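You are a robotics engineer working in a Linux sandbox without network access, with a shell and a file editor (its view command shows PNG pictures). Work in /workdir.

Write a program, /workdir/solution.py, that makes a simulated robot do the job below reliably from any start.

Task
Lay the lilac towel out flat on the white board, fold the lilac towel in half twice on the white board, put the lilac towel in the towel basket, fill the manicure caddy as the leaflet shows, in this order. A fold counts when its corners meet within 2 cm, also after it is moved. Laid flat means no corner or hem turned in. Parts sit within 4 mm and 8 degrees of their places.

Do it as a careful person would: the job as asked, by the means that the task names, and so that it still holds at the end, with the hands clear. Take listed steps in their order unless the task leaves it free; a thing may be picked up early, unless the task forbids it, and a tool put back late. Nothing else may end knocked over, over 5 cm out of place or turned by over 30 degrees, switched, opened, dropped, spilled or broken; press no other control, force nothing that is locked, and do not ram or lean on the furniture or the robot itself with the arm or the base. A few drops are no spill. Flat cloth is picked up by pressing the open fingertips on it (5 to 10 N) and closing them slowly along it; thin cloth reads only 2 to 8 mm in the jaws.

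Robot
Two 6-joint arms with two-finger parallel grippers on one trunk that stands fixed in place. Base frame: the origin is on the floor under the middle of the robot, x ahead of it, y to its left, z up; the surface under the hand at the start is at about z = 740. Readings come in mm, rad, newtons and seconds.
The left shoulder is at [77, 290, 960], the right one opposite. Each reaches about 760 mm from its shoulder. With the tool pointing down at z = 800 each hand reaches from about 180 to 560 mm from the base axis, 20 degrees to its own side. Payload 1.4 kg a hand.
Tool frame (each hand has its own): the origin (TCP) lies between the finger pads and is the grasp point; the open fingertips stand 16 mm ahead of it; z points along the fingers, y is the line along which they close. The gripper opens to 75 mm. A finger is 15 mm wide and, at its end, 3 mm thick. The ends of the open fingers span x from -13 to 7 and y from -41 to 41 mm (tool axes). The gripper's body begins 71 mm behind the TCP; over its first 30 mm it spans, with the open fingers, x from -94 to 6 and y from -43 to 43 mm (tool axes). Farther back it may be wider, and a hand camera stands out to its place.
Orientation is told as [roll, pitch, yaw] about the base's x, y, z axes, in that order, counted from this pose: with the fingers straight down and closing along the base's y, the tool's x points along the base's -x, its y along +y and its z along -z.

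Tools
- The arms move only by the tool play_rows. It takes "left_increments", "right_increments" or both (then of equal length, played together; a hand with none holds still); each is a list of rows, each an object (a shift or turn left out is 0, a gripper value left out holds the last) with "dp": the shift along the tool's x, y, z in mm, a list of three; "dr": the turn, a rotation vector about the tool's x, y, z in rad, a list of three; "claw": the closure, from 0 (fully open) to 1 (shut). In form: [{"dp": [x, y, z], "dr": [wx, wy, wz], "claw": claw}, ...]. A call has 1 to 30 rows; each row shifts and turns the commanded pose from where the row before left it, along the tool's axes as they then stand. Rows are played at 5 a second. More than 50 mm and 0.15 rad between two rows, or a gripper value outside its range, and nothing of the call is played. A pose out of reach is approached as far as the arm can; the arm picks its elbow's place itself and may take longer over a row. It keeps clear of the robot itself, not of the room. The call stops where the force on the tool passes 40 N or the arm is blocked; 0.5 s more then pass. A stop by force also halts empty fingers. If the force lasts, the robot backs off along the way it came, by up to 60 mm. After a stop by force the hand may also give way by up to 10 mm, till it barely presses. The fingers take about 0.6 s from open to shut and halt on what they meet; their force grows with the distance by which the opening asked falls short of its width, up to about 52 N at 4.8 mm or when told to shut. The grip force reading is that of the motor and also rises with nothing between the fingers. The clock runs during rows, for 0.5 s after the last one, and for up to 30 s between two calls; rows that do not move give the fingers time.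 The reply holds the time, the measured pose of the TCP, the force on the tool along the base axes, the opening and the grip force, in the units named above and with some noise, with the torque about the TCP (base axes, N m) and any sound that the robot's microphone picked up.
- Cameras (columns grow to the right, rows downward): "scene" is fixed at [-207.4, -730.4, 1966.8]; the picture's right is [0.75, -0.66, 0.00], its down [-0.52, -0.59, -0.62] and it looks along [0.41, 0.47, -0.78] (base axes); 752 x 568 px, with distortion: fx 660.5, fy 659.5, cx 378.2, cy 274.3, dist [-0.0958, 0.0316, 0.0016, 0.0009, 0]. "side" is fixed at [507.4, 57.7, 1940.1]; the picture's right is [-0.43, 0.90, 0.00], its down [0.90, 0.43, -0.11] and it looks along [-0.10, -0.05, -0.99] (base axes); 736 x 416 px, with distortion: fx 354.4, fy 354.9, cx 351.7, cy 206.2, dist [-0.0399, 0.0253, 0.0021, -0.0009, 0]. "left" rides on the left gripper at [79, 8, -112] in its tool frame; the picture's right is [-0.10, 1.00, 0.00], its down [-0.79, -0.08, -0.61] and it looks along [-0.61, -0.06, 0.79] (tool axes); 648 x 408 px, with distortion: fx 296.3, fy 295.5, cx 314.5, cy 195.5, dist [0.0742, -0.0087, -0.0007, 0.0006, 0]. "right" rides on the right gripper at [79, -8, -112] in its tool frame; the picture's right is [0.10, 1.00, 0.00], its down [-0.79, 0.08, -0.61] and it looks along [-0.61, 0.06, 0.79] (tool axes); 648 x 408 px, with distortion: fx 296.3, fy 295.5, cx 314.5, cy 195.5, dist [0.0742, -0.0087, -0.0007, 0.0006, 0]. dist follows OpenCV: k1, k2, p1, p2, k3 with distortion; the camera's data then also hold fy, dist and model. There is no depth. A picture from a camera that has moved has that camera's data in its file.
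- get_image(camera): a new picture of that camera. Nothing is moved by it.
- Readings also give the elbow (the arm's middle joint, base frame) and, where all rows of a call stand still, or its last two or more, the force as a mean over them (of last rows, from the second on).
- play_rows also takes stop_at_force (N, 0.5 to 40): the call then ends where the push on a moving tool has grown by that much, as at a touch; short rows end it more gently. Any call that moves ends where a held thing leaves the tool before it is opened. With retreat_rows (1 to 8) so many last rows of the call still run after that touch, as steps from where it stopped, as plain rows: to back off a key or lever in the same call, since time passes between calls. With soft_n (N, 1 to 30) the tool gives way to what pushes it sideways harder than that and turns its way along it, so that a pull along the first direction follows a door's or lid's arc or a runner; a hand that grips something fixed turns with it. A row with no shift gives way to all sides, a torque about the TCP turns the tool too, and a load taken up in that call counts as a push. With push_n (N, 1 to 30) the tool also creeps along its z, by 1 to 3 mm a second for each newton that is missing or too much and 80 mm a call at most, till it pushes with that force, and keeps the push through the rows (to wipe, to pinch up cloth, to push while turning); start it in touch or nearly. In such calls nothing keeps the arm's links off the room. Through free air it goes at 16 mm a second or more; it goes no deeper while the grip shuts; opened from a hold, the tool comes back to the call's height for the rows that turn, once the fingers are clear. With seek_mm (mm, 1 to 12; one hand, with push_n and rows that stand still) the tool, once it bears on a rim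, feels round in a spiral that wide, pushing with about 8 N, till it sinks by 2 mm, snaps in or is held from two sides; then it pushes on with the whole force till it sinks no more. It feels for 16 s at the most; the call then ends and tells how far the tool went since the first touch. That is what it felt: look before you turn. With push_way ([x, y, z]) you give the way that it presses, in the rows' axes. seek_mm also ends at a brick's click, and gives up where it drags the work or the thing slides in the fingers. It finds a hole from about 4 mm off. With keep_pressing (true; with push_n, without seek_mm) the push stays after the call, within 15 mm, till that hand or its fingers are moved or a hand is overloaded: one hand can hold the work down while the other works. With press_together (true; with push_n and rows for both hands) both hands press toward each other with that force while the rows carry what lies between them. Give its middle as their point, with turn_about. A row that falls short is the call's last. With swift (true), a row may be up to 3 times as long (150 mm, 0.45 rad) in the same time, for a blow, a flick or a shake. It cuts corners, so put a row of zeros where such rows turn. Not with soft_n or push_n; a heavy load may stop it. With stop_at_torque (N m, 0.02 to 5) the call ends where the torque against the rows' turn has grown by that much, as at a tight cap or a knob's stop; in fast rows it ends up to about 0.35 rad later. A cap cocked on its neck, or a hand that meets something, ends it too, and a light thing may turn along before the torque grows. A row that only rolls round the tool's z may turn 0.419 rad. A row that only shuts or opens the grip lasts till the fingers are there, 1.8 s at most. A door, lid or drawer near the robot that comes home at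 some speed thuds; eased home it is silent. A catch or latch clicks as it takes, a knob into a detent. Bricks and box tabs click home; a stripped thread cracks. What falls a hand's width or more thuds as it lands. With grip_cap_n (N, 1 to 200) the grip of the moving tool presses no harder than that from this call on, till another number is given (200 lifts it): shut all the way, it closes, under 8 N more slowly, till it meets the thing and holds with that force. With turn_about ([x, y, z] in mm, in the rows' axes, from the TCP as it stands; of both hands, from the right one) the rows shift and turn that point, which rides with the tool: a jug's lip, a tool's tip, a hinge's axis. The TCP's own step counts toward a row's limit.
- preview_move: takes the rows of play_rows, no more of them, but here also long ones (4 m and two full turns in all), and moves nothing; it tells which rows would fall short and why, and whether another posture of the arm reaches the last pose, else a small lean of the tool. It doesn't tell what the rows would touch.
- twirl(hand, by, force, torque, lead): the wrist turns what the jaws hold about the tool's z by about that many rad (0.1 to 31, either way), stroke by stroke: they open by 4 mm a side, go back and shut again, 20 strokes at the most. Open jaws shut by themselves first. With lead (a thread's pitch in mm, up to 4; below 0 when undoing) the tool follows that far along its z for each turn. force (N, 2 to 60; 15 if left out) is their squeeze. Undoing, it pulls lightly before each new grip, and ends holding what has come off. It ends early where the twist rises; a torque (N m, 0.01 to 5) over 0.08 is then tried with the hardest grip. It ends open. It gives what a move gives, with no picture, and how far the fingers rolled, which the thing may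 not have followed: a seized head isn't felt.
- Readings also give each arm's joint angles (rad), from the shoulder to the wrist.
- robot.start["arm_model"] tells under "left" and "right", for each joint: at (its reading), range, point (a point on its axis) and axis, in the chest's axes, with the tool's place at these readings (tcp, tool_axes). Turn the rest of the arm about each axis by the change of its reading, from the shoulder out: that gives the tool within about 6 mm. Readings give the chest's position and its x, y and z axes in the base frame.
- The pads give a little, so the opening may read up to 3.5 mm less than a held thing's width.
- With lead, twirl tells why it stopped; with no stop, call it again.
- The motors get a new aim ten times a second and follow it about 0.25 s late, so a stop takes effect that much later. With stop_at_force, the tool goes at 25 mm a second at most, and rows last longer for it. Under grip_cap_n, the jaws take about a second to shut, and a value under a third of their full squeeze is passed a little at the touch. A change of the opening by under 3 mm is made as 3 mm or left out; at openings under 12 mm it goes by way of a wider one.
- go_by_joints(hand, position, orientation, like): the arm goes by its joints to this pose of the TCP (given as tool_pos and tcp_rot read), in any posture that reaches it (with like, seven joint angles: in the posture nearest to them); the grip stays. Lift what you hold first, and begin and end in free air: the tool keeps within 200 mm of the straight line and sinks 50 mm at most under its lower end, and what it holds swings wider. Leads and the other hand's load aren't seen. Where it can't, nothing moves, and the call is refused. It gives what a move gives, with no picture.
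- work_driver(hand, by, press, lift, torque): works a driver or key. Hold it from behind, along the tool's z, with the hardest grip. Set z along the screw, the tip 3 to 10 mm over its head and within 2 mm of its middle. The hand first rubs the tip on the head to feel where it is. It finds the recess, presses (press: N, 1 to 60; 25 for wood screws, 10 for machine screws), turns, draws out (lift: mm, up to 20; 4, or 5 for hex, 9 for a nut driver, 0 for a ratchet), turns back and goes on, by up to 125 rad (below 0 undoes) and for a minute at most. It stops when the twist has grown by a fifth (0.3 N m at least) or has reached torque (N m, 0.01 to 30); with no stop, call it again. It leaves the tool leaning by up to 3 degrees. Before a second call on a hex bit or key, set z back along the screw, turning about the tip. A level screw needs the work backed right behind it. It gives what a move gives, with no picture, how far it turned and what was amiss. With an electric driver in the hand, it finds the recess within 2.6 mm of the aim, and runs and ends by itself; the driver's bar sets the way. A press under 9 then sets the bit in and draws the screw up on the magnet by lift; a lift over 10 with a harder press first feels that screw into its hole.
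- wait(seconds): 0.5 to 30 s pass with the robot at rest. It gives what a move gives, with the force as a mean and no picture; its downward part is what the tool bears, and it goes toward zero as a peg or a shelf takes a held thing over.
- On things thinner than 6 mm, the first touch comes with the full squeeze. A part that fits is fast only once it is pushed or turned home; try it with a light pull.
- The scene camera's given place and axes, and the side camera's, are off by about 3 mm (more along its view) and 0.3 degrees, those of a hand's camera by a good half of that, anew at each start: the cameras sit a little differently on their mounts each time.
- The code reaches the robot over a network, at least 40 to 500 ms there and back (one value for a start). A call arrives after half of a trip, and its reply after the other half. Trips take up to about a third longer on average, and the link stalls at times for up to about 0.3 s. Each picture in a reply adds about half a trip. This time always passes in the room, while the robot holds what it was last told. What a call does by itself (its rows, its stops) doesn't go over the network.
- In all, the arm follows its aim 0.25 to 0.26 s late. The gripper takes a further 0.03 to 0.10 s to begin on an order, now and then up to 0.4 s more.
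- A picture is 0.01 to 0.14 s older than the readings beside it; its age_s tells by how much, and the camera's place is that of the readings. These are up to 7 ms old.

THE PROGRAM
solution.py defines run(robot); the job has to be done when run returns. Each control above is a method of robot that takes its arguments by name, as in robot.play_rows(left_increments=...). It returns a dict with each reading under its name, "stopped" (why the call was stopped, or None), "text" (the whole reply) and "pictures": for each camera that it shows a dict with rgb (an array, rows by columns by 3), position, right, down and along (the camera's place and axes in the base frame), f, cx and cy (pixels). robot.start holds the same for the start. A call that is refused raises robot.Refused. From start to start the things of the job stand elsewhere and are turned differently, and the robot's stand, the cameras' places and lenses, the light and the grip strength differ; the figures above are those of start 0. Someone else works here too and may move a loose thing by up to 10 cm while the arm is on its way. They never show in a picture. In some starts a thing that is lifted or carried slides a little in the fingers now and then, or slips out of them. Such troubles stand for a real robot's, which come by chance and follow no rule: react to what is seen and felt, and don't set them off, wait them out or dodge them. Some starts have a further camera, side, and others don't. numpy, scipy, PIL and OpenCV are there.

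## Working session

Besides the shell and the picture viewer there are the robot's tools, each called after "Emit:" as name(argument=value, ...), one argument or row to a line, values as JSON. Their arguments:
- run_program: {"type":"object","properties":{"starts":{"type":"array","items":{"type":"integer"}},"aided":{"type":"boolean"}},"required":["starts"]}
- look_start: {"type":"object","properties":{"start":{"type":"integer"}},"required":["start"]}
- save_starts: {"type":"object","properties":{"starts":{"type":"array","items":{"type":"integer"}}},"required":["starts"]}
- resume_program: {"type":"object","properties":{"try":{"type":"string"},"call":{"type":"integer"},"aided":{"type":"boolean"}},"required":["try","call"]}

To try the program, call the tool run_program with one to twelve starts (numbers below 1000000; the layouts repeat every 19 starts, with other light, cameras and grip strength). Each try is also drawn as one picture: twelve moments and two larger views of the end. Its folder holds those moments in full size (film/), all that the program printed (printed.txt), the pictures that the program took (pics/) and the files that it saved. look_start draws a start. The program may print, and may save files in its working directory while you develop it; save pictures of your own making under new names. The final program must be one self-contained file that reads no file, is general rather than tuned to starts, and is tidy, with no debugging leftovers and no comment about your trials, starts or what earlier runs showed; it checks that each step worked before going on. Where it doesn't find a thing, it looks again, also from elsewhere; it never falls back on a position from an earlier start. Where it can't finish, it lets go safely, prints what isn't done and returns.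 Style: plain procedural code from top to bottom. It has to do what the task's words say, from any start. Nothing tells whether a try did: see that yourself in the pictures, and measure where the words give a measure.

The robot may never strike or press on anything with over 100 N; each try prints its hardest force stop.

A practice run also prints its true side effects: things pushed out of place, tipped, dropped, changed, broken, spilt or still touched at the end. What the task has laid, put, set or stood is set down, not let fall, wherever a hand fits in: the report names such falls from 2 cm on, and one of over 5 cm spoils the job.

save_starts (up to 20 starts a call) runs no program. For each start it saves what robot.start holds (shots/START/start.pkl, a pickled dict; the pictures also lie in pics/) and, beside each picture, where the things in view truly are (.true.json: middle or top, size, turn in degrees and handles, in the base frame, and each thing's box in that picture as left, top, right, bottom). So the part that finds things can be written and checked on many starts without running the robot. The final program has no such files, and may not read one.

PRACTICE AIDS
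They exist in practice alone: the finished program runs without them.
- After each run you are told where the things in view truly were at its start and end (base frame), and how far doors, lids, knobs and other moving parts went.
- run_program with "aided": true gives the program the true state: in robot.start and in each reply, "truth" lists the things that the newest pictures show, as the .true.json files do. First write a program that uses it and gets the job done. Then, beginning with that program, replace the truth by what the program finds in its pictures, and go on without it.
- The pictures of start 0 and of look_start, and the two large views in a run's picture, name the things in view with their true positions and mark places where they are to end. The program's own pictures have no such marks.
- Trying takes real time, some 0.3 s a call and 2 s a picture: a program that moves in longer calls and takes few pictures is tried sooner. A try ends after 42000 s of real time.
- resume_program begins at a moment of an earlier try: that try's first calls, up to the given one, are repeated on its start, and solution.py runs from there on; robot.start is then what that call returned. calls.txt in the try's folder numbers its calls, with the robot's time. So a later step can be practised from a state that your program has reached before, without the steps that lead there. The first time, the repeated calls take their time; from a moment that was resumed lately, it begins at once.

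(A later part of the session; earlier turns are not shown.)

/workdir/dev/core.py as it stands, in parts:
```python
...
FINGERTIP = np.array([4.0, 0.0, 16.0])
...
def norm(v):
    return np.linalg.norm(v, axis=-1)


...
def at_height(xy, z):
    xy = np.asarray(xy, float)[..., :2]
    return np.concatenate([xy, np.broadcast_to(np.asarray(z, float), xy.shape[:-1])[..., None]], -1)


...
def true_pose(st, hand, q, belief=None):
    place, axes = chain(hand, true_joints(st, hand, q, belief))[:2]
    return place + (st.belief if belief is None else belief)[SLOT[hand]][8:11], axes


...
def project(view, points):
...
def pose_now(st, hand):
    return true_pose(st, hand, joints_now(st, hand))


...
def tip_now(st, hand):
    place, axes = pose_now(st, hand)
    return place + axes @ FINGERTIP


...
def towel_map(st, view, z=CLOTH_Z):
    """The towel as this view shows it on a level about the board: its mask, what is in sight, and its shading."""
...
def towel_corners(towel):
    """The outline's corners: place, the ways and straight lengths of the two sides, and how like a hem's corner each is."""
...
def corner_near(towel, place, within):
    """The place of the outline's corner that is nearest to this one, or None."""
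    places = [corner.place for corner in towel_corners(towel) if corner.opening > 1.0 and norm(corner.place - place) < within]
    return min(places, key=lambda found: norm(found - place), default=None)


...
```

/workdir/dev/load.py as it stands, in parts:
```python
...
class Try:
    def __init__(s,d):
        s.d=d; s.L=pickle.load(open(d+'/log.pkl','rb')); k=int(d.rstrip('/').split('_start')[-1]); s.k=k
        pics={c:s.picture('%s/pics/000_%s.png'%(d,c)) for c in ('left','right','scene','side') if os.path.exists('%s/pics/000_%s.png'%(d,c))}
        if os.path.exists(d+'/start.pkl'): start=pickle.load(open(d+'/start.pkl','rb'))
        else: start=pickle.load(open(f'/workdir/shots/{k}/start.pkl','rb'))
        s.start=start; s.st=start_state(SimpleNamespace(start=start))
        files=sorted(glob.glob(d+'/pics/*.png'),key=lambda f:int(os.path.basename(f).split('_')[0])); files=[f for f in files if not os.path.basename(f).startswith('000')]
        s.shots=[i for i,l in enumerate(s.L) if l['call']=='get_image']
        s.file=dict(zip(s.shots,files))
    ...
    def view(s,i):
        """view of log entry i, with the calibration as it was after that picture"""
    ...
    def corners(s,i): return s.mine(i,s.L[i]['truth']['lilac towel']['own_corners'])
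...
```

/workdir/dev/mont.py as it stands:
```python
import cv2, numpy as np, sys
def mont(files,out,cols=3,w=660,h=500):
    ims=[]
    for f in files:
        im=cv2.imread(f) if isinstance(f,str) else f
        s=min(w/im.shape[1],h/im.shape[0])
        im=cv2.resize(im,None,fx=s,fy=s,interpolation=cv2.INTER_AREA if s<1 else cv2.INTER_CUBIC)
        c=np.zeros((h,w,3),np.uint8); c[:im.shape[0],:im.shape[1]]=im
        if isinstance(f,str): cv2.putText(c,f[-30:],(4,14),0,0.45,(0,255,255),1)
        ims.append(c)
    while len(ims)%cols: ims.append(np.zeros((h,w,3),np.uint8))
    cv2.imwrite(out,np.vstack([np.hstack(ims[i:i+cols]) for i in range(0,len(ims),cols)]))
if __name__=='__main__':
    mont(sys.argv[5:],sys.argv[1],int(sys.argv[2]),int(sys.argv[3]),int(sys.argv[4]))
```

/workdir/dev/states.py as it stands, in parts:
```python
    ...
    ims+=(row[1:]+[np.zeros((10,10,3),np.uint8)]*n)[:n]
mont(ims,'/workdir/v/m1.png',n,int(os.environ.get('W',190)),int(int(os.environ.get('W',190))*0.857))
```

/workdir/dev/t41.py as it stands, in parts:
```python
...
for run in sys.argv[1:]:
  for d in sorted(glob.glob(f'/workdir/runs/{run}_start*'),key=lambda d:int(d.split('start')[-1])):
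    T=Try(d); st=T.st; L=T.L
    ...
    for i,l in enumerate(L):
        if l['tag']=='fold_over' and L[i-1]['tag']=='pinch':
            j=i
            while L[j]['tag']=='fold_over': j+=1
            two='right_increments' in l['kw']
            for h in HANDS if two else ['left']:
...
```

```bash
cd /workdir/dev; cat > t42.py <<'EOF'
from load import *
ims=[]
for run in sys.argv[1:]:
  for d in sorted(glob.glob(f'/workdir/runs/{run}_start*'),key=lambda d:int(d.split('start')[-1])):
    T=Try(d); st=T.st; L=T.L
    for i,l in enumerate(L):
        if l['tag']=='fold_over' and L[i-1]['tag']=='pinch' and 'right_increments' not in l['kw']:
            j=i; s='%d'%T.k
            while L[j]['tag']=='fold_over':
                if L[j]['call']=='get_image':
                    v=T.view(j); c=T.corners(j); lo=np.argsort(c[:,2])[:2]; tw=towel_map(st,v,753.); f=corner_near(tw,c[lo[0],:2],45)
                    s+=' | found-true %s 2nd-true %s'%(None if f is None else np.round(f-c[lo[0],:2]),np.round(c[lo[1],:2]-c[lo[0],:2]))
                    im=v.rgb[:,:,::-1].copy()
                    for m,p in enumerate(c): u=tuple(np.int32(project(v,p))); cv2.circle(im,u,3,(0,200,0),1)
                    for q in towel_corners(tw): cv2.circle(im,tuple(np.int32(project(v,at_height(q.place,753)))),4,(0,0,255),2)
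                    cv2.putText(im,'%d #%d'%(T.k,j+1),(3,24),0,0.8,(0,0,200),2); ims.append(im)
                else:
                    st.belief=L[j]['belief']; st.seen_at=L[j]['seen_at']; st.reply=L[j]['r']; last=(tip_now(st,'left'),T.corners(j),pose_now(st,'left')[1][:,2])
                j+=1
            c=last[1]; print(s,'| end tip-true',np.round(last[0]-c[c[:,2].argmin()]),'tip',np.round(last[0]),np.round(last[2],2).tolist())
mont(ims[:12],'/workdir/v/m1.png',4,372,234)
EOF
python3 t42.py 014
```

```text
57 | found-true [ 1. -7.] 2nd-true [-4. -1.] | found-true [18. -8.] 2nd-true [-4. -1.] | end tip-true [-58.  45.  24.] tip [ 455. -147.  772.] [0.35, -0.26, -0.9]
60 | found-true [ 4. -8.] 2nd-true [-4.  0.] | found-true [18. -8.] 2nd-true [-5.  1.] | end tip-true [-58.  42.  15.] tip [ 464. -152.  769.] [0.37, -0.32, -0.87]
62 | found-true [1. 1.] 2nd-true [-5.  6.] | found-true None 2nd-true [-5.  6.] | end tip-true [-56.  56.  24.] tip [456. -86. 776.] [0.25, -0.2, -0.95]
65 | found-true [ 4. -2.] 2nd-true [0. 2.] | found-true [15. -3.] 2nd-true [0. 2.] | end tip-true [-47.  50.  26.] tip [457. -39. 774.] [0.19, -0.12, -0.98]
69 | found-true [-1.  3.] 2nd-true [-5.  5.] | found-true None 2nd-true [-5.  6.] | end tip-true [-61.  56.  25.] tip [ 465. -109.  773.] [0.32, -0.24, -0.92]
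72 | found-true [ 2. -6.] 2nd-true [-3.  1.] | found-true [ 9. -4.] 2nd-true [-3.  1.] | end tip-true [-55.  52.  25.] tip [456. -82. 773.] [0.24, -0.18, -0.95]
73 | found-true [5. 1.] 2nd-true [-4.  3.] | found-true [13.  3.] 2nd-true [-5.  3.] | end tip-true [-50.  36.  21.] tip [ 479. -131.  776.] [0.36, -0.27, -0.89]
```

View /workdir/v/m1.png

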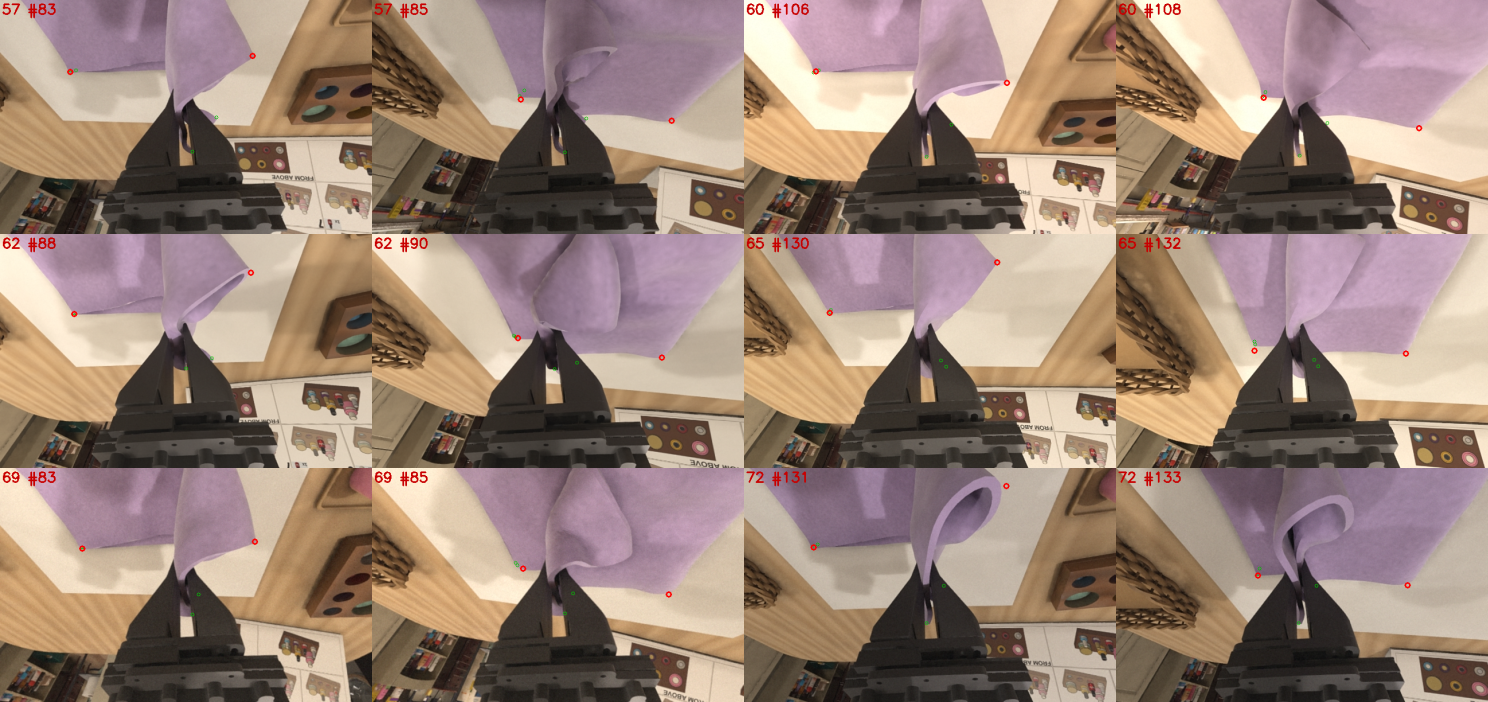

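```bash
cd /workdir/dev; cat > t43.py <<'EOF'
from load import *
for k in (57,60,62,65,69,72,73):
    T=Try(f'/workdir/runs/014_start{k}'); st=T.st; L=T.L
    for i,l in enumerate(L):
        if l['tag']=='fold_over' and L[i-1]['tag']=='pinch' and 'right_increments' not in l['kw']:
            j=i; s='%d'%k
            while L[j]['tag']=='fold_over' or L[j-1]['tag']=='fold_over':
                if L[j]['call']!='get_image':
                    st.belief=L[j]['belief']; st.seen_at=L[j]['seen_at']; st.reply=L[j]['r']; c=T.corners(j); lo=c[c[:,2].argmin()] if j==i else c[m]; m=norm(c-lo).argmin()
                    p,R=true_pose(st,'left',L[j]['aim']['left'])
                    s+='\n   #%d tip %s aim-tip %s bottom %s'%(j+1,np.round(tip_now(st,'left')),np.round(p+R@FINGERTIP-tip_now(st,'left')),np.round(lo))
                j+=1
            print(s) if k in (62,65,73) else None
EOF
python3 t43.py
```

```text
62
   #87 tip [454.  63. 871.] aim-tip [ 0. -1. -3.] bottom [ 514. -133.  752.]
   #89 tip [455. -71. 790.] aim-tip [-1. -2. -7.] bottom [ 514. -133.  752.]
   #91 tip [456. -86. 776.] aim-tip [-2. -3. -7.] bottom [ 512. -141.  752.]
   #92 tip [456. -87. 776.] aim-tip [-2. -2. -7.] bottom [ 513. -141.  750.]
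65
   #129 tip [438.  92. 873.] aim-tip [ 2. -2. -2.] bottom [501. -81. 750.]
   #131 tip [442. -22. 792.] aim-tip [ 2. -5. -5.] bottom [501. -81. 750.]
   #133 tip [455. -37. 775.] aim-tip [ 3. -7. -5.] bottom [502. -86. 748.]
   #134 tip [457. -39. 774.] aim-tip [ 3. -6. -4.] bottom [504. -89. 748.]
   #135 tip [461. -42. 775.] aim-tip [-1. -3. -5.] bottom [504. -89. 748.]
73
   #83 tip [435.  19. 869.] aim-tip [ 0. -2. -2.] bottom [ 527. -166.  757.]
   #85 tip [ 466. -118.  797.] aim-tip [-1. -3. -9.] bottom [ 528. -166.  756.]
   #87 tip [ 475. -130.  773.] aim-tip [-0. -4. -4.] bottom [ 529. -167.  755.]
   #88 tip [ 479. -131.  776.] aim-tip [-2. -4.  4.] bottom [ 529. -167.  755.]
   #89 tip [ 479. -132.  776.] aim-tip [-1. -3.  4.] bottom [ 530. -167.  754.]
```

```bash
cd /workdir; wc -l src/*; ls dev; cat src/10_head.py src/40_move.py
```

```text
    28 src/10_head.py
   110 src/20_kin.py
   299 src/30_cam.py
   309 src/40_move.py
   156 src/50_outline.py
   128 src/60_pinch.py
   252 src/62_flatten.py
   193 src/64_fold.py
   224 src/70_caddy.py
   297 src/80_fill.py
    46 src/90_run.py
  2042 total
__pycache__
build.py
cam.py
core.py
drag.py
e1.py
e2.py
e3.py
e4.py
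e5.py
e6.py
e7.py
exp.py
fake.py
kin.py
load.py
mk.sh
mont.py
rig.py
show.sh
states.py
summ.py
t1.py
t10.py
t11.py
t12.py
t13.py
t14.py
t15.py
t16.py
t17.py
t18.py
t19.py
t2.py
t20.py
t21.py
t22.py
t23.py
t24.py
t25.py
t26.py
t27.py
t28.py
t29.py
t3.py
t30.py
t31.py
t32.py
t33.py
t34.py
t35.py
t36.py
t37.py
t38.py
t39.py
t4.py
t40.py
t41.py
t42.py
t43.py
t5.py
t6.py
t7.py
t8.py
t9.py
"""Flatten, fold and put away the lilac towel, then fill the manicure caddy.

Lengths are in mm, angles in rad, places in the base frame. The hand cameras do the seeing. The white
board and the caddy have known shapes, so every picture of them also corrects the arms' readings.
"""
from types import SimpleNamespace

import cv2
import numpy as np
from scipy import ndimage
from scipy.spatial.transform import Rotation

HANDS = ("left", "right")
SIDE = {"left": 1.0, "right": -1.0}
OTHER = {"left": "right", "right": "left"}
UP = np.array([0.0, 0.0, 1.0])

TABLE_Z = 740.0
BOARD_Z = 745.0
BOARD_SIZE = np.array([360.0, 440.0])
SHELF_TOP = 876.0
SHELF_SIZE = np.array([304.0, 900.0])


class GiveUp(Exception):
    """A step cannot be finished."""


# ---------------------------------------------------------------- room for the hands

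BODY_BALLS = np.array([[85, 0, -119, 31], [45, 0, -110, 22], [-44, 0, -166, 45], [-44, 0, -120, 40]]
                      + [[x, y, -88, 24] for x in (-16, -72) for y in (-32, 0, 32)], float)
FINGER_BALLS = np.array([[-3, 1, 6, 9], [-8, 2, -10, 14], [-14, 3, -28, 20], [-8, 12, -56, 17], [-34, 12, -56, 17]], float)


def balls(place, axes, width, fingers=True):
    """Centres and radii of balls that fill the hand at these poses."""
    parts = [BODY_BALLS] + [(FINGER_BALLS + [0, width / 2, 0, 0]) * [1, side, 1, 1] for side in (-1, 1) if fingers]
    parts = np.concatenate(parts)
    return place[..., None, :] + parts[:, :3] @ np.swapaxes(axes, -1, -2), parts[:, 3]


def block(pose, size, top, rim=0.0):
    """An upright prism to keep clear of: a rectangle with a rounded rim about it."""
    return SimpleNamespace(pose=np.asarray(pose, float), size=np.asarray(size, float), top=top, rim=rim)


def gap_to(thing, centres, radii):
    beside = norm(np.maximum(np.abs(local_to(thing.pose, centres)) - thing.size / 2, 0)) - thing.rim
    above = centres[..., 2] - thing.top
    return (np.hypot(np.maximum(beside, 0), np.maximum(above, 0)) + np.minimum(np.maximum(beside, above), 0) - radii).min(-1)


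def round_the_board(st):
    """Blocks for what stands about the board: the robot's shelf, the bottles, the leaflet and, last, the basket."""
    board = pose_of(st, "board")
    far, side = BOARD_SIZE / 2
    return [block([0, 0, 0], SHELF_SIZE, SHELF_TOP + 15, 18)] + [
        block([*placed(board, [x, y, 0])[:2], board[2]], size, top)
        for x, y, size, top in ((0, side + 320, (900, 600), 838), (far + 230, side + 50, (400, 640), 1010),
                                (0, -side - 310, (900, 600), 788))]


def in_the_way(st, hand):
    """The blocks about the board, and one for the other hand while that holds the towel."""
    centres = balls(*pose_now(st, OTHER[hand]), 40.0)[0]
    middle = (centres.min(0) + centres.max(0)) / 2
    other = block([*middle[:2], 0], np.ptp(centres, axis=0)[:2], centres[:, 2].max() + 60, 45)
    return [other] * (OTHER[hand] in st.grips) + round_the_board(st)


def clearance(place, axes, width, things):
    """The smallest gap between the hand and these things, the table and the robot's own stand."""
    centres, radii = balls(place, axes, width)
    stand = [block([0, 0, 0], SHELF_SIZE, SHELF_TOP), block([0, 0, 0], (0, 0), 2000, 70)]
    stand += [block([*arm_base(hand)[:2], 0], (0, 0), 1040, 70) for hand in HANDS]
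    body, body_radii = balls(place, axes, width, fingers=False)
    gaps = [gap_to(thing, centres, radii) for thing in things + stand] + [(body[..., 2] - body_radii).min(-1) - BOARD_Z]
    return np.min(gaps, 0)


def arms_apart(st, poses):
    """The room to spare between the two arms when the hands have these poses."""
    (a, a_radii), (b, b_radii) = [balls(*poses[hand], 40.0) for hand in HANDS]
    joints = [chain(hand, joints_to_read(st, hand, *poses[hand]))[2] for hand in HANDS]
    left, right = [np.linspace(points[1:4], points[2:5], 9).reshape(-1, 3) for points in joints]
    return min((norm(a[:, None] - b) - a_radii[:, None] - b_radii).min() - 15, norm(left[:, None] - right).min() - 150)


def reachable(st, hand, place, axes):
    return joint_room(joints_to_read(st, hand, place, axes))


# ---------------------------------------------------------------- moving the arms

def joints_now(st, hand):
    return joints_for(hand, *read_pose(st.reply, hand))


def pose_now(st, hand):
    return true_pose(st, hand, joints_now(st, hand))


def claw_for(width):
    return float(np.clip(1 - width / 75.0, 0, 1))


def play(st, aims, widths=None, **options):
    """Play aims in joint space, one a row. widths: for a hand, the openings that it takes along the way."""
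    for first in range(0, len(next(iter(aims.values()))), 30):
        rows = {}
        for hand, path in aims.items():
            place, axes = chain(hand, st.aim[hand])[:2]
            rows[hand + "_increments"] = []
            for index in range(first, min(first + 30, len(path))):
                st.aim[hand] = path[index]
                new_place, new_axes = chain(hand, path[index])[:2]
                row = {"dp": (axes.T @ (new_place - place)).tolist(), "dr": vec_of(axes.T @ new_axes).tolist()}
                if hand in (widths or {}):
                    row["claw"] = claw_for(np.broadcast_to(widths[hand], len(path))[index])
                rows[hand + "_increments"].append(row)
                place, axes = new_place, new_axes
        st.reply = st.robot.play_rows(**rows, **options)
        if st.reply["stopped"] or "out of reach" in st.reply["text"]:
            for hand in aims:
                st.aim[hand], st.adrift[hand] = joints_now(st, hand), True
            return False
    return True


def follow(st, paths, speed=45.0, widths=None, **options):
    """Move along paths in joint space, of equal length; each joint's aim leads it by its drag."""
    aims, effort = {}, 0.0
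    for hand, path in paths.items():
        moves = np.diff(np.concatenate([[joints_now(st, hand)], path]), axis=0)
        led = np.clip(path + JOINT_DRAG * np.tanh(moves * len(path) / 0.01), JOINT_LOW - 0.02, JOINT_HIGH + 0.02)
        aims[hand] = np.concatenate([[st.aim[hand]], led])
        places, axes = zip(*[chain(hand, q)[:2] for q in aims[hand]])
        turns = norm(vec_of(np.swapaxes(axes[:-1], 1, 2) @ np.array(axes[1:])))
        effort = np.maximum(effort, np.maximum(norm(np.diff(places, axis=0)) / speed, turns / 0.13))
    done = np.r_[0, np.cumsum(effort + 1e-6)]
    count = int(np.ceil(done[-1] + min(2.5, done[-1]) + 0.5))
    pace = np.minimum(np.minimum((np.arange(count) + 1) / 2, (count - np.arange(count) - 0.5) / 3.5), 1)
    marks = np.cumsum(pace) * done[-1] / pace.sum()
    return play(st, {hand: np.stack([np.interp(marks, done, joint) for joint in path.T], -1)
                     for hand, path in aims.items()}, widths, **options)


def through(st, hand, poses):
    """A path in joint space on straight lines through true poses, from where the hand is."""
    poses, shares = [pose_now(st, hand)] + list(poses), np.linspace(0, 1, 13)[1:]
    path = []
    for (start, start_axes), (end, end_axes) in zip(poses, poses[1:]):
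        first, last = joints_to_read(st, hand, start, start_axes), joints_to_read(st, hand, end, end_axes)
        swing = vec_of(start_axes.T @ end_axes)
        for share in shares:
            axes = start_axes @ rot_of(share * swing) if norm(swing) < 0.5 else true_pose(st, hand, first + share * (last - first))[1]
            path.append(joints_to_read(st, hand, start + share * (end - start), axes))
    return np.clip(path, JOINT_LOW, JOINT_HIGH)


def go(st, poses, speed=30.0, widths=None, **options):
    """Take hands on straight lines through their lists of poses."""
    return follow(st, {hand: through(st, hand, way) for hand, way in poses.items()}, speed, widths, **options)


def swing_to(st, goals, things, widths=None, speed=45.0):
    """Take hands to poses by their joints, by a higher way where the direct one passes too near these things."""
    paths = {}
    for hand, (place, axes) in goals.items():
        start, end = joints_now(st, hand), np.clip(joints_to_read(st, hand, place, axes), JOINT_LOW, JOINT_HIGH)
        best = (-np.inf, None)
        for rise in (0.0, 0.15, 0.3, 0.5, 0.7):
            shares = np.linspace(0, 1, 25)[1:, None]
            arch = np.minimum(1.6 * np.sin(np.pi * shares), 1) * rise * np.array([0, -1, 0.25, 0.4, 0, 0])
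            path = np.clip(start + shares * (end - start) + arch, JOINT_LOW, JOINT_HIGH)
            places, turned = map(np.array, zip(*[true_pose(st, hand, q) for q in path]))
            gaps = np.minimum(clearance(places, turned, 75.0, things), places[:, 2] - 790)
            spare = min((gaps - np.minimum(25, np.linspace(gaps[0], gaps[-1], len(gaps)) - 3)).min(), 0)
            best = max(best, (spare, path), key=lambda item: item[0])
        paths[hand] = best[1]
    arrived = follow(st, paths, speed, widths)
    for hand in goals:
        if arrived and st.adrift[hand]:
            anchor(st, hand)
    return arrived


def anchor(st, hand):
    """After a stop the commanded pose is only roughly known: set it anew."""
    place, axes = chain(hand, st.aim[hand])[:2]
    angles = Rotation.from_matrix(axes @ tool_axes(0.0, 0.0).T).as_euler("xyz")
    try:
        st.reply = st.robot.go_by_joints(hand=hand, position=place.tolist(), orientation=angles.tolist(),
                                         like=st.reply[hand + "_joint angles"])
        st.adrift[hand] = bool(st.reply["stopped"])
    except st.robot.Refused:
        pass


def settle(st, goals, within=2.0, tries=3):
    """Close in on true poses, joint by joint, against the joints' drag."""
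    for _ in range(tries):
        aims = {}
        for hand, (place, axes) in goals.items():
            now, now_axes = pose_now(st, hand)
            if norm(now - place) > within or norm(vec_of(now_axes.T @ axes)) > 0.01 * within:
                q, wanted = joints_now(st, hand), joints_to_read(st, hand, place, axes)
                way = np.sign(wanted - q) * (np.abs(wanted - q) > 0.0008 * within)
                lead = np.clip(way * (st.aim[hand] - q), 0.6 * JOINT_DRAG, 1.6 * JOINT_DRAG)
                aims[hand] = np.clip(q + 0.8 * (wanted - q) + way * lead, JOINT_LOW - 0.03, JOINT_HIGH + 0.03)
        if not aims:
            return True
        shift_aims(st, aims)
    return all(norm(pose_now(st, hand)[0] - place) <= within for hand, (place, _) in goals.items())


def shift_aims(st, aims, widths=None, rows=3):
    """Bring the aims straight to these joint angles."""
    rows = max(rows, *[int(np.abs(aim - st.aim[hand]).sum() / 0.09) + 1 for hand, aim in aims.items()])
    return play(st, {hand: np.linspace(st.aim[hand], aim, rows + 1)[1:] for hand, aim in aims.items()}, widths)


def tip_pose(tip, axes):
    return tip - axes @ FINGERTIP, axes


def tip_now(st, hand):
    place, axes = pose_now(st, hand)
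    return place + axes @ FINGERTIP


def least_costly(st, hand, tip, axes, cost, things, width, room=0.05):
    """Of these axes, the least costly with which the fingertips get to tip: (cost, pose), or (inf, None)."""
    place = tip - axes @ FINGERTIP
    q = joints_to_read(st, hand, place, axes)
    cost = np.where(joint_room(q) > room, cost + np.maximum(0.85 - q[:, 2], 0), np.inf)
    fit = np.isfinite(cost)
    cost[fit] += np.where(clearance(place[fit], axes[fit], width, things) > 5, 0, np.inf)
    best = cost.argmin()
    return cost[best], (place[best], axes[best]) if np.isfinite(cost[best]) else None


def leaning(st, hand, tip, axes, things, width=5.0):
    """The pose nearest to these axes that has the fingertips at tip, or as near to it as the arm reaches."""
    spin, lean = [grid.ravel() for grid in np.meshgrid(np.arange(-12, 13) * 0.15, np.arange(-10, 29) * 0.05)]
    facing = turn(2, azimuth(hand, tip))
    choices = facing @ turn(1, -lean) @ facing.T @ turn(2, spin) @ axes
    easy = arm_base(hand) + 400 * turn(2, azimuth(hand, pose_of(st, "board")))[:, 0]
    for share in np.linspace(0, 1, 21):
        pose = least_costly(st, hand, tip + share * (easy - tip) * [1, 1, 0], choices, np.abs(lean) + 1.5 * np.abs(spin), things, width)[1]
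        if pose is not None:
            return pose
    raise GiveUp("the arm does not get there")


def pressing(hand, q, force):
    """The aim at which an arm that is held at q pushes with this force at its fingertips."""
    place, axes, points, ways = chain(hand, q)
    torques = np.cross(ways, place + axes @ FINGERTIP - points) @ force / 1000
    return q + torques / JOINT_STIFFNESS + 0.6 * JOINT_DRAG * np.tanh(torques / JOINT_STIFFNESS / JOINT_DRAG)


def set_jaws(st, widths, rows=1):
    """Open or shut the fingers, evenly over so many rows."""
    steps = {hand: np.linspace(st.reply[hand + "_grip_width"], width, rows + 1)[1:] for hand, width in widths.items()}
    tremble = np.array([0, 0, 0, 0, 0, 1e-3]) * ((rows - 1 - np.arange(rows)) % 2)[:, None]
    play(st, {hand: st.aim[hand] + tremble for hand in widths}, steps)


def park(st, hands):
    """Hands high and to the side, out of each other's way and of the cameras'."""
    spots = {hand: (np.array([290.0, 330.0 * SIDE[hand], 990.0]), tool_axes(0.0, 0.25)) for hand in hands}
    spots = {hand: spot for hand, spot in spots.items() if norm(pose_now(st, hand)[0] - spot[0]) > 40}
    if spots:
        swing_to(st, spots, round_the_board(st))


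def viewpoint(st, hand, points, things, distance=420.0, unlike=(), width=0.0):
    """A pose from which this hand's camera sees the points well: steeply, from about that distance."""
    random = np.random.default_rng(0)
    count, middle, own = 30000, points.mean(0), st.camera[hand]
    margin = cv2.erode(finger_mask(st, hand, width), np.ones((25, 25), np.uint8), borderValue=0)
    sight = unit(np.c_[random.normal(0, 0.6, (count, 2)), np.ones(count)])
    tried = np.c_[middle + sight * distance * random.uniform(0.7, 1.5, (count, 1)), random.uniform(-0.3, 0.9, count),
                  random.normal(0, 0.35, count), random.uniform(-1.8, 1.8, count)]
    for spread in (1.0, 1.0, 0.5, 0.0):
        camera = tried[:, :3]
        axes = tool_axes(azimuth(hand, camera), tried[:, 3]) @ turn(0, tried[:, 4]) @ turn(2, tried[:, 5])
        place = camera - axes @ own.place
        q = joints_to_read(st, hand, place, axes)
        fit = (joint_room(q) > 0.08) & (q[:, 2] > 0.8) & (place[:, 2] > 850)
        fit[fit] = clearance(place[fit], axes[fit], width, things) > 30
        if not fit.any():
            raise GiveUp("no pose to look from")
        place, axes, camera, q, tried = place[fit], axes[fit], camera[fit], q[fit], tried[fit]
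        local, away = (points - place[:, None]) @ axes, camera[:, None] - points
        seen = sample(margin, project(own, local)) * ((local - own.place) @ own.axes[:, 2] > 50)
        seen *= past_shelf(camera[:, None], points)
        score = (4 * seen.mean(1) - np.arccos(unit(away)[..., 2]).mean(1)
                 - np.abs(np.log(norm(away).mean(1) / distance)) - 0.1 * norm(q - joints_now(st, hand)))
        for other in unlike:
            score -= 2.0 * np.exp(-(norm(unit(camera - middle) - unit(other - middle)) / 0.3) ** 2)
        best = tried[np.argsort(-score)[:40]]
        tried = np.repeat(best, 50, 0)
        tried = np.r_[best, tried + spread * random.normal(size=tried.shape) * [30, 30, 30, 0.1, 0.1, 0.2]]
    return place[score.argmax()], axes[score.argmax()]


def board_points(st):
    return placed(pose_of(st, "board"), level_grid((-200, -240), (201, 241), 80, BOARD_Z).reshape(-1, 3))


def look_over(st, hand, points, views=(), distance=420.0):
    """Take the hand to where it sees these points, from a side that these views have not taken, and look."""
    things = in_the_way(st, hand)
    swing_to(st, {hand: viewpoint(st, hand, points, things, distance, [view.place for view in views])}, things, {hand: 0.0})
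    return look_at_board(st, hand)


def locate_board(st, views):
    """Find the board in these views, else in new ones of the table ahead."""
    for hand, ahead in (("left", 400.0), ("right", 400.0), ("left", 540.0), ("right", 540.0), (None, None)):
        if find_board(st, views):
            fitted = [register(st, seat_camera(st, view), "board", board_edges, (28, 12, 5, 3), 40)
                      for view in views if view.name in HANDS]
            if any(fitted) or hand is None:
                return
        else:
            set_pose(st, "board", (ahead or 0.0, 0.0, 0.0), 100.0)
        if hand:
            park(st, HANDS)
            things = round_the_board(st)
            views = views + [look(st, "scene")]
            swing_to(st, {hand: viewpoint(st, hand, board_points(st), things)}, things, {hand: 0.0})
            views.append(look(st, hand))
    raise GiveUp("the white board is not to be seen")
```

```bash
cd /workdir; cat src/60_pinch.py; cat src/64_fold.py
```

```text
# ---------------------------------------------------------------- holding the towel

HEM_INSET, HEM_DEPTH, CORNER_DEPTH = 20.0, 36.0, 45.0


def square_to(way, toward):
    """The unit vector at right angles to way that points more to the side of toward."""
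    across = unit([-way[1], way[0]])
    return across if across @ toward >= 0 else -across


def plan_pinch(st, hand, edge, inward, depth, corner=None, thick=3.0, margin=7.0, facing=(0, 0)):
    """How to pinch the towel at its edge, or None: the outer finger beyond the edge, the inner one depth within it.

    The flap that stands up between the fingers lies down again by itself when it is let go.
    """
    width = depth + margin
    side, pitch = [grid.ravel() for grid in np.meshgrid([-1, 1], np.arange(-4, 18) * 0.05)]
    yaw = bearing(inward) + side * np.pi / 2
    cost, pose = least_costly(st, hand, at_height(edge + inward * (depth - margin) / 2, BOARD_Z), tool_axes(yaw, pitch),
                              np.abs(pitch - 0.15) + 0.3 * (heading(yaw) @ facing < 0), in_the_way(st, hand), width, 0.07)
    if pose is None:
        return None
    return SimpleNamespace(edge=edge, inward=inward, depth=depth, margin=margin, width=width, thick=thick, corner=corner, cost=cost,
                           axes=rot_of(np.cross(at_height(inward, 0), UP) * thick / width) @ pose[1])


def pinch_pose(grip, up, shut=0.0):
    """The pose at the pinch's beginning (shut 0) or end (1); the inner finger stays while the outer one sweeps in."""
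    along = (grip.depth - grip.margin) / 2 + shut * (grip.width / 2 - 3)
    return tip_pose(at_height(grip.edge + along * grip.inward, BOARD_Z + grip.thick * (1 + shut) / 2 + up), grip.axes)


def aim_pinch(st, hand, grip):
    """Correct a pinch by a picture from above it; False if the towel is not there any more."""
    towel = towel_map(st, look_at_board(st, hand), BOARD_Z + max(grip.thick, 3.0))
    if grip.corner is not None and read_map(towel, ndimage.binary_erosion(towel.seen, iterations=12), grip.corner) > 0.9:
        corner = corner_near(towel, grip.corner, 25)
        if corner is None:
            return False
        grip.edge, grip.corner = grip.edge + corner - grip.corner, corner
    along = np.arange(-22.0, 50.0)
    strip = grip.edge + along[:, None, None] * grip.inward + np.arange(-7, 8, 2)[:, None] * square_to(grip.inward, grip.inward)
    if read_map(towel, towel.seen, strip[:50]).min() < 0.9:
        return True
    cloth = read_map(towel, towel.mask, strip).max(1) > 0.5
    if not cloth.any():
        return False
    if not cloth[0]:
        grip.edge = grip.edge + along[cloth.argmax()] * grip.inward
    return True


def holds(st, hand):
    return 0.8 < st.reply[hand + "_grip_width"] < 26


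def side_by_side(st, spots, things):
    """Poses for these (fingertips, axes) by hand; two hands lean outward as far as keeps them clear of each other."""
    if len(spots) == 1:
        return {hand: leaning(st, hand, *spot, things) for hand, spot in spots.items()}
    hinge = unit(np.cross(UP, spots["left"][0] - spots["right"][0]))
    for lean in np.arange(0, 0.7, 0.15):
        poses = {hand: leaning(st, hand, tip, rot_of(SIDE[hand] * lean * hinge) @ axes, things) for hand, (tip, axes) in spots.items()}
        if arms_apart(st, poses) > 15:
            break
    return poses


def carry(st, ways, speed, things=None):
    """Take the hands through their lists of (fingertips, axes); False if the towel has left one of them."""
    things = round_the_board(st) if things is None else things
    poses = [side_by_side(st, dict(zip(ways, spots)), things) for spots in zip(*ways.values())]
    arrived = go(st, {hand: [pose[hand] for pose in poses] for hand in ways}, speed)
    st.grips = {hand: grip for hand, grip in st.grips.items() if holds(st, hand)}
    return arrived and all(hand in st.grips for hand in ways)


def pinch(st, grips, force=7.0, high=14.0):
    """Pinch the towel and raise it a little; False unless each of these hands has got it."""
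    things = in_the_way(st, next(iter(grips)))
    park(st, [hand for hand in HANDS if hand not in grips and hand not in st.grips])
    above = side_by_side(st, {hand: (at_height(grip.edge + grip.inward * grip.depth / 2, BOARD_Z + high + 60), grip.axes)
                              for hand, grip in grips.items()}, things)
    if not swing_to(st, above, things, {hand: grip.width for hand, grip in grips.items()}):
        return False
    for hand, grip in grips.items():
        if not aim_pinch(st, hand, grip) and norm(grip.edge - st.missed) > 15:
            st.missed = grip.edge
            return False
    if not go(st, {hand: [pinch_pose(grip, high)] for hand, grip in grips.items()}, 18):
        return False
    settle(st, {hand: pinch_pose(grip, high) for hand, grip in grips.items()}, 2.5, 1)
    pushes = {hand: [pressing(hand, joints_to_read(st, hand, *pinch_pose(grip, 1, shut)), -force * UP) for shut in (0, 1)]
              for hand, grip in grips.items()}
    if not (go(st, {hand: [pinch_pose(grip, 3)] for hand, grip in grips.items()}, 8)
            and shift_aims(st, {hand: push[0] for hand, push in pushes.items()})):
        return False
    play(st, {hand: np.linspace(*push, 9)[1:] for hand, push in pushes.items()},
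         {hand: np.linspace(grip.width, 0, 9)[1:] for hand, grip in grips.items()})
    for hand, grip in grips.items():
        grip.tip = tip_now(st, hand)
    st.grips.update(grips)
    return carry(st, {hand: [(grip.tip + 30 * UP, grip.axes)] for hand, grip in grips.items()}, 12)


def let_go(st, hands, width=40.0, way=((0, 30), (0, 80)), things=None):
    """Open the fingers and leave by a way of (outward, up) steps."""
    things = round_the_board(st) if things is None else things
    set_jaws(st, {hand: width for hand in hands}, 3)
    poses = {}
    for hand in hands:
        tip, axes, grip = tip_now(st, hand), pose_now(st, hand)[1], st.grips.pop(hand, None)
        outward = 0.0 if grip is None else -unit(axes @ grip.axes.T @ at_height(grip.inward, 0) * [1, 1, 0])
        poses[hand] = [leaning(st, hand, tip + out * outward + up * UP, axes, things, width) for out, up in way]
    go(st, poses, 14)


def lay_back(st):
    """Lay the towel back to where it was pinched and let go of it."""
    if st.grips:
        carry(st, {hand: [((tip_now(st, hand) + grip.tip) / 2 + 30 * UP, grip.axes), (grip.tip + 10 * UP, grip.axes)]
                   for hand, grip in st.grips.items()}, 16)
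    low = [hand for hand in HANDS if hand in st.grips or tip_now(st, hand)[2] < 800]
    if low:
        let_go(st, low)


# ---------------------------------------------------------------- folding the towel and putting it away

# Flat, halved and quartered: the sides along the board's x and y, and the height of the outline.
SHAPES = (((TOWEL_SHORT - 3, TOWEL_LONG - 2), CLOTH_Z), ((140.0, TOWEL_LONG), 753.0), ((143.0, 186.0), 762.0))
BASKET_SIZE = np.array([280.0, 240.0])
BASKET_RIM = 784.0

# In the second fold the inner ply runs ahead of the outer one; the first fold leaves it short by as much.
PLY_LEAD = {"left": -12.0, "right": 2.0}


def arc(begin, end, axes, shares):
    """Spots on the arch over which a hem is carried from begin to end."""
    rise = 0.4 * norm((end - begin)[:2]) * np.interp(shares, (0, 0.25, 0.5, 0.8, 0.97, 1), (0, 0.68, 1, 0.55, 0.12, 0))
    return [(begin + share * (end - begin) + up * UP, axes) for share, up in zip(shares, rise)]


def fold_over(st, targets, offsets, pulls, height, z):
    """Carry the pinched hems over to where they meet the target corners, as the hands' cameras find those.

    offsets lead from each target to the fingertips' last place; pulls first draw the whole towel along.
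    """
    grips = dict(st.grips)
    begins = {hand: grip.tip + at_height(pulls[hand], 0) for hand, grip in grips.items()}
    targets = {hand: targets[hand] + pulls[hand] - 8 * grip.inward for hand, grip in grips.items()}

    def arcs(*shares):
        return {hand: arc(begins[hand], at_height(targets[hand] + offsets[hand], BOARD_Z + height), grip.axes, shares)
                for hand, grip in grips.items()}

    if not carry(st, {hand: [(begins[hand] + at_height(15 * grip.inward, 50), grip.axes)] + arcs(0.3, 0.5)[hand]
                      for hand, grip in grips.items()}, 14):
        return False
    for within, shares in ((45, (0.8, 0.95)), (14, (1.0,))):
        for hand in grips:
            found = corner_near(towel_map(st, look_at_board(st, hand), z), targets[hand], within)
            targets[hand] = targets[hand] if found is None else found
        if not carry(st, arcs(*shares), 12):
            return False
    settle(st, {hand: leaning(st, hand, *way[0], round_the_board(st)) for hand, way in arcs(1.0).items()}, 2.5, 1)
    return True


def fold_forward(st, corners):
    """Both hands lay the near hem on the far one, where they reach it well."""
    grips, hems = {}, {}
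    for hand in HANDS:
        near, far = corners[0, hand], corners[1, hand]
        hems[hand] = unit(corners[0, OTHER[hand]] - near)
        grips[hand] = plan_pinch(st, hand, near + HEM_INSET * hems[hand], square_to(hems[hand], far - near), HEM_DEPTH, near)
    if None in grips.values():
        return False
    if not pinch(st, grips):
        lay_back(st)
        return True
    board = pose_of(st, "board")
    far_hem = max(500.0 - board[0], -24.0) + 8
    pull = min(far_hem - np.mean([local_to(board, corners[1, hand])[0] for hand in HANDS]), 0) * heading(board[2])
    offsets = {}
    for hand, grip in grips.items():
        hem = unit(corners[1, OTHER[hand]] - corners[1, hand])
        offsets[hand] = ((grip.tip[:2] - grip.corner) @ hems[hand] - PLY_LEAD[hand]) * hem - HEM_DEPTH * square_to(hem, grip.inward)
    if fold_over(st, {hand: corners[1, hand] for hand in HANDS}, offsets, {hand: pull for hand in HANDS}, 16, CLOTH_Z):
        let_go(st, HANDS)
    else:
        lay_back(st)
    return True


def fold_across(st, corners):
    """The left hand lays the left end on the right one."""
    hem = unit(corners[1, "right"] - corners[1, "left"])
    end = unit(corners[0, "left"] - corners[1, "left"])
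    grip = plan_pinch(st, "left", corners[1, "left"] + 55 * end, hem, 55.0, corners[1, "left"], 6.0, 9.0)
    if grip is None:
        return False
    if not pinch(st, {"left": grip}, 9.0, 25.0):
        lay_back(st)
        return True
    back = square_to(hem, end)
    offset = (grip.tip[:2] - grip.corner) @ back * back - 43 * hem
    room = BOARD_SIZE[1] / 2 - 5 - local_to(pose_of(st, "board"), grip.edge)[1]
    pull = -np.clip(norm(corners[1, "right"] + offset - arm_base("left")[:2]) - 530, 0, room + 40) * hem
    if fold_over(st, {"left": corners[1, "right"]}, {"left": offset}, {"left": pull}, 30, SHAPES[1][1]):
        let_go(st, ["left"], 45.0, ((0, 20), (45, 40), (60, 80)))
    else:
        lay_back(st)
    return True


def basket_in(st, view):
    """The basket's pose, or None: its wicker walls are rough and dark from foot to rim."""
    board, walls = pose_of(st, "board"), 1.0
    light = np.log(view.soft.sum(-1))
    for z in (BOARD_Z + 6, BASKET_RIM - 20, BASKET_RIM - 6):
        grid = level_grid(board[:2] - (330, 720), board[:2] + (300, -60), 2.0, z)
        pixels = project(view, grid)
        level = sample(light, pixels)
        rough = cv2.GaussianBlur(np.abs(level - cv2.medianBlur(level, 5)), (0, 0), 1.5)
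        dark = np.log(0.5 * st.white.sum()) - cv2.GaussianBlur(level, (0, 0), 1.0)
        walls = np.minimum(walls, in_sight(view, pixels) * np.clip(np.minimum(rough / 0.012, 1 + dark / 0.2), 0, 1))
    fit, pose = best_rectangle(walls, grid, BASKET_SIZE, ((-15, -3, 1), (6, 22, -0.5), (-42, -26, -0.5)), np.radians(np.arange(-90, 90, 3)))
    st.flaws = fit
    return pose if fit > 0.33 else None


def basket_points(pose):
    return placed(pose, level_grid((-160, -140), (161, 141), 40, BASKET_RIM).reshape(-1, 3))


def find_basket(st):
    """The basket's pose and the view that shows it; it is looked for to the right of the board."""
    park(st, ["left"])
    views = []
    for ahead, aside in ((-40, -390), (-40, -390), (60, -480), (-120, -480)):
        views.append(look_over(st, "right", basket_points([*placed(pose_of(st, "board"), [ahead, aside, 0])[:2], 0.0]), views))
        pose = basket_in(st, views[-1])
        if pose is not None:
            return pose, views[-1]
    raise GiveUp("the towel basket is not to be seen")


def put_away(st, corners):
    """The right hand takes the folded towel by its open end, so that its corners stay together, and lays it in the basket."""
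    basket = find_basket(st)[0]
    end = corners[0, "right"] - corners[1, "right"]
    inward = square_to(end, corners[1, "left"] - corners[1, "right"])
    grip = plan_pinch(st, "right", corners[1, "right"] + 0.42 * end, inward, 50.0, None, 12.0, 12.0)
    if grip is None:
        return False
    size = SHAPES[2][0][1]
    length, inward = size - grip.depth + 10, at_height(inward, 0)
    if not pinch(st, {"right": grip}, 10.0, 45.0) or not carry(st, {"right": [(grip.tip + ahead * inward + up * UP, grip.axes)
                                                                              for ahead, up in ((0.3 * length, 0.7 * length), (0.7 * length, length + 80))]}, 16):
        lay_back(st)
        return True
    things, way = round_the_board(st)[:-1], at_height(heading(basket[2]), 0)
    axes = turned(grip, grip.inward, way)
    last = at_height(basket, BOARD_Z + 24) + way * (grip.depth - size / 2 - 5)
    spots = [(last + ahead * way + up * UP, axes) for ahead, up in ((length - 15, length + 70), (length - 15, length - 5),
                                                                  (0.6 * length, 0.7 * length), (0.2 * length, 0.3 * length), (0, 0))]
    if carry(st, {"right": spots[:1]}, 22, things) and carry(st, {"right": spots[1:]}, 12, things):
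        let_go(st, ["right"], 45.0, things=things)
    else:
        lay_back(st)
    return True


def in_basket(st):
    """Whether the towel lies within the basket, still in its folded shape."""
    basket, view = find_basket(st)
    edge = outline(towel_map(st, view, SHAPES[2][1]))[0]
    if len(edge) < 80:
        return False
    size = np.sort(cv2.minAreaRect(edge.astype(np.float32))[1])
    st.flaws = size, np.abs(local_to(basket, edge)).max(0)
    return (np.abs(local_to(basket, edge)) < BASKET_SIZE / 2 - 4).all() and (np.abs(size - SHAPES[2][0]) < 22).all()


def shape_of(st, towel, reached):
    """The towel's stage and corners, or None. Where its area fits a stage but its outline does not, look again, closer."""
    views = [towel.view]
    for hand in ("left", None):
        for stage in range(reached, -1, -1):
            corners = as_rectangle(st, views[-1], *SHAPES[stage])
            if corners is not None:
                return stage, corners
        if hand and (reached > 0 or towel.area > 0.95 * TOWEL_LONG * TOWEL_SHORT):
            edge = outline(towel)[0][::8]
            points = at_height(edge + 45 * unit(edge - edge.mean(0)), CLOTH_Z)
            hand = "left" if edge[:, 1].mean() > -40 else "right"
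            park(st, [OTHER[hand]])
            views.append(look_over(st, hand, points, [], 360.0))
    return None


def tend_towel(st):
    """Look at the towel and take the step that its shape calls for, till it lies folded in the basket."""
    steps, reached = (fold_forward, fold_across, put_away), 0
    for _ in range(30):
        towel = see_towel(st)
        note_white(st, [towel.view])
        stage, corners = shape_of(st, towel, reached) or (None, None)
        if corners is not None and steps[stage](st, corners):
            if stage == 2 and in_basket(st):
                return
            reached, st.rounds, st.widest, st.hints = min(stage + 1, 2), 0, 0.0, []
        else:
            reached = 0
            open_up(st, towel)
    raise GiveUp("the towel does not get flat and folded")
```

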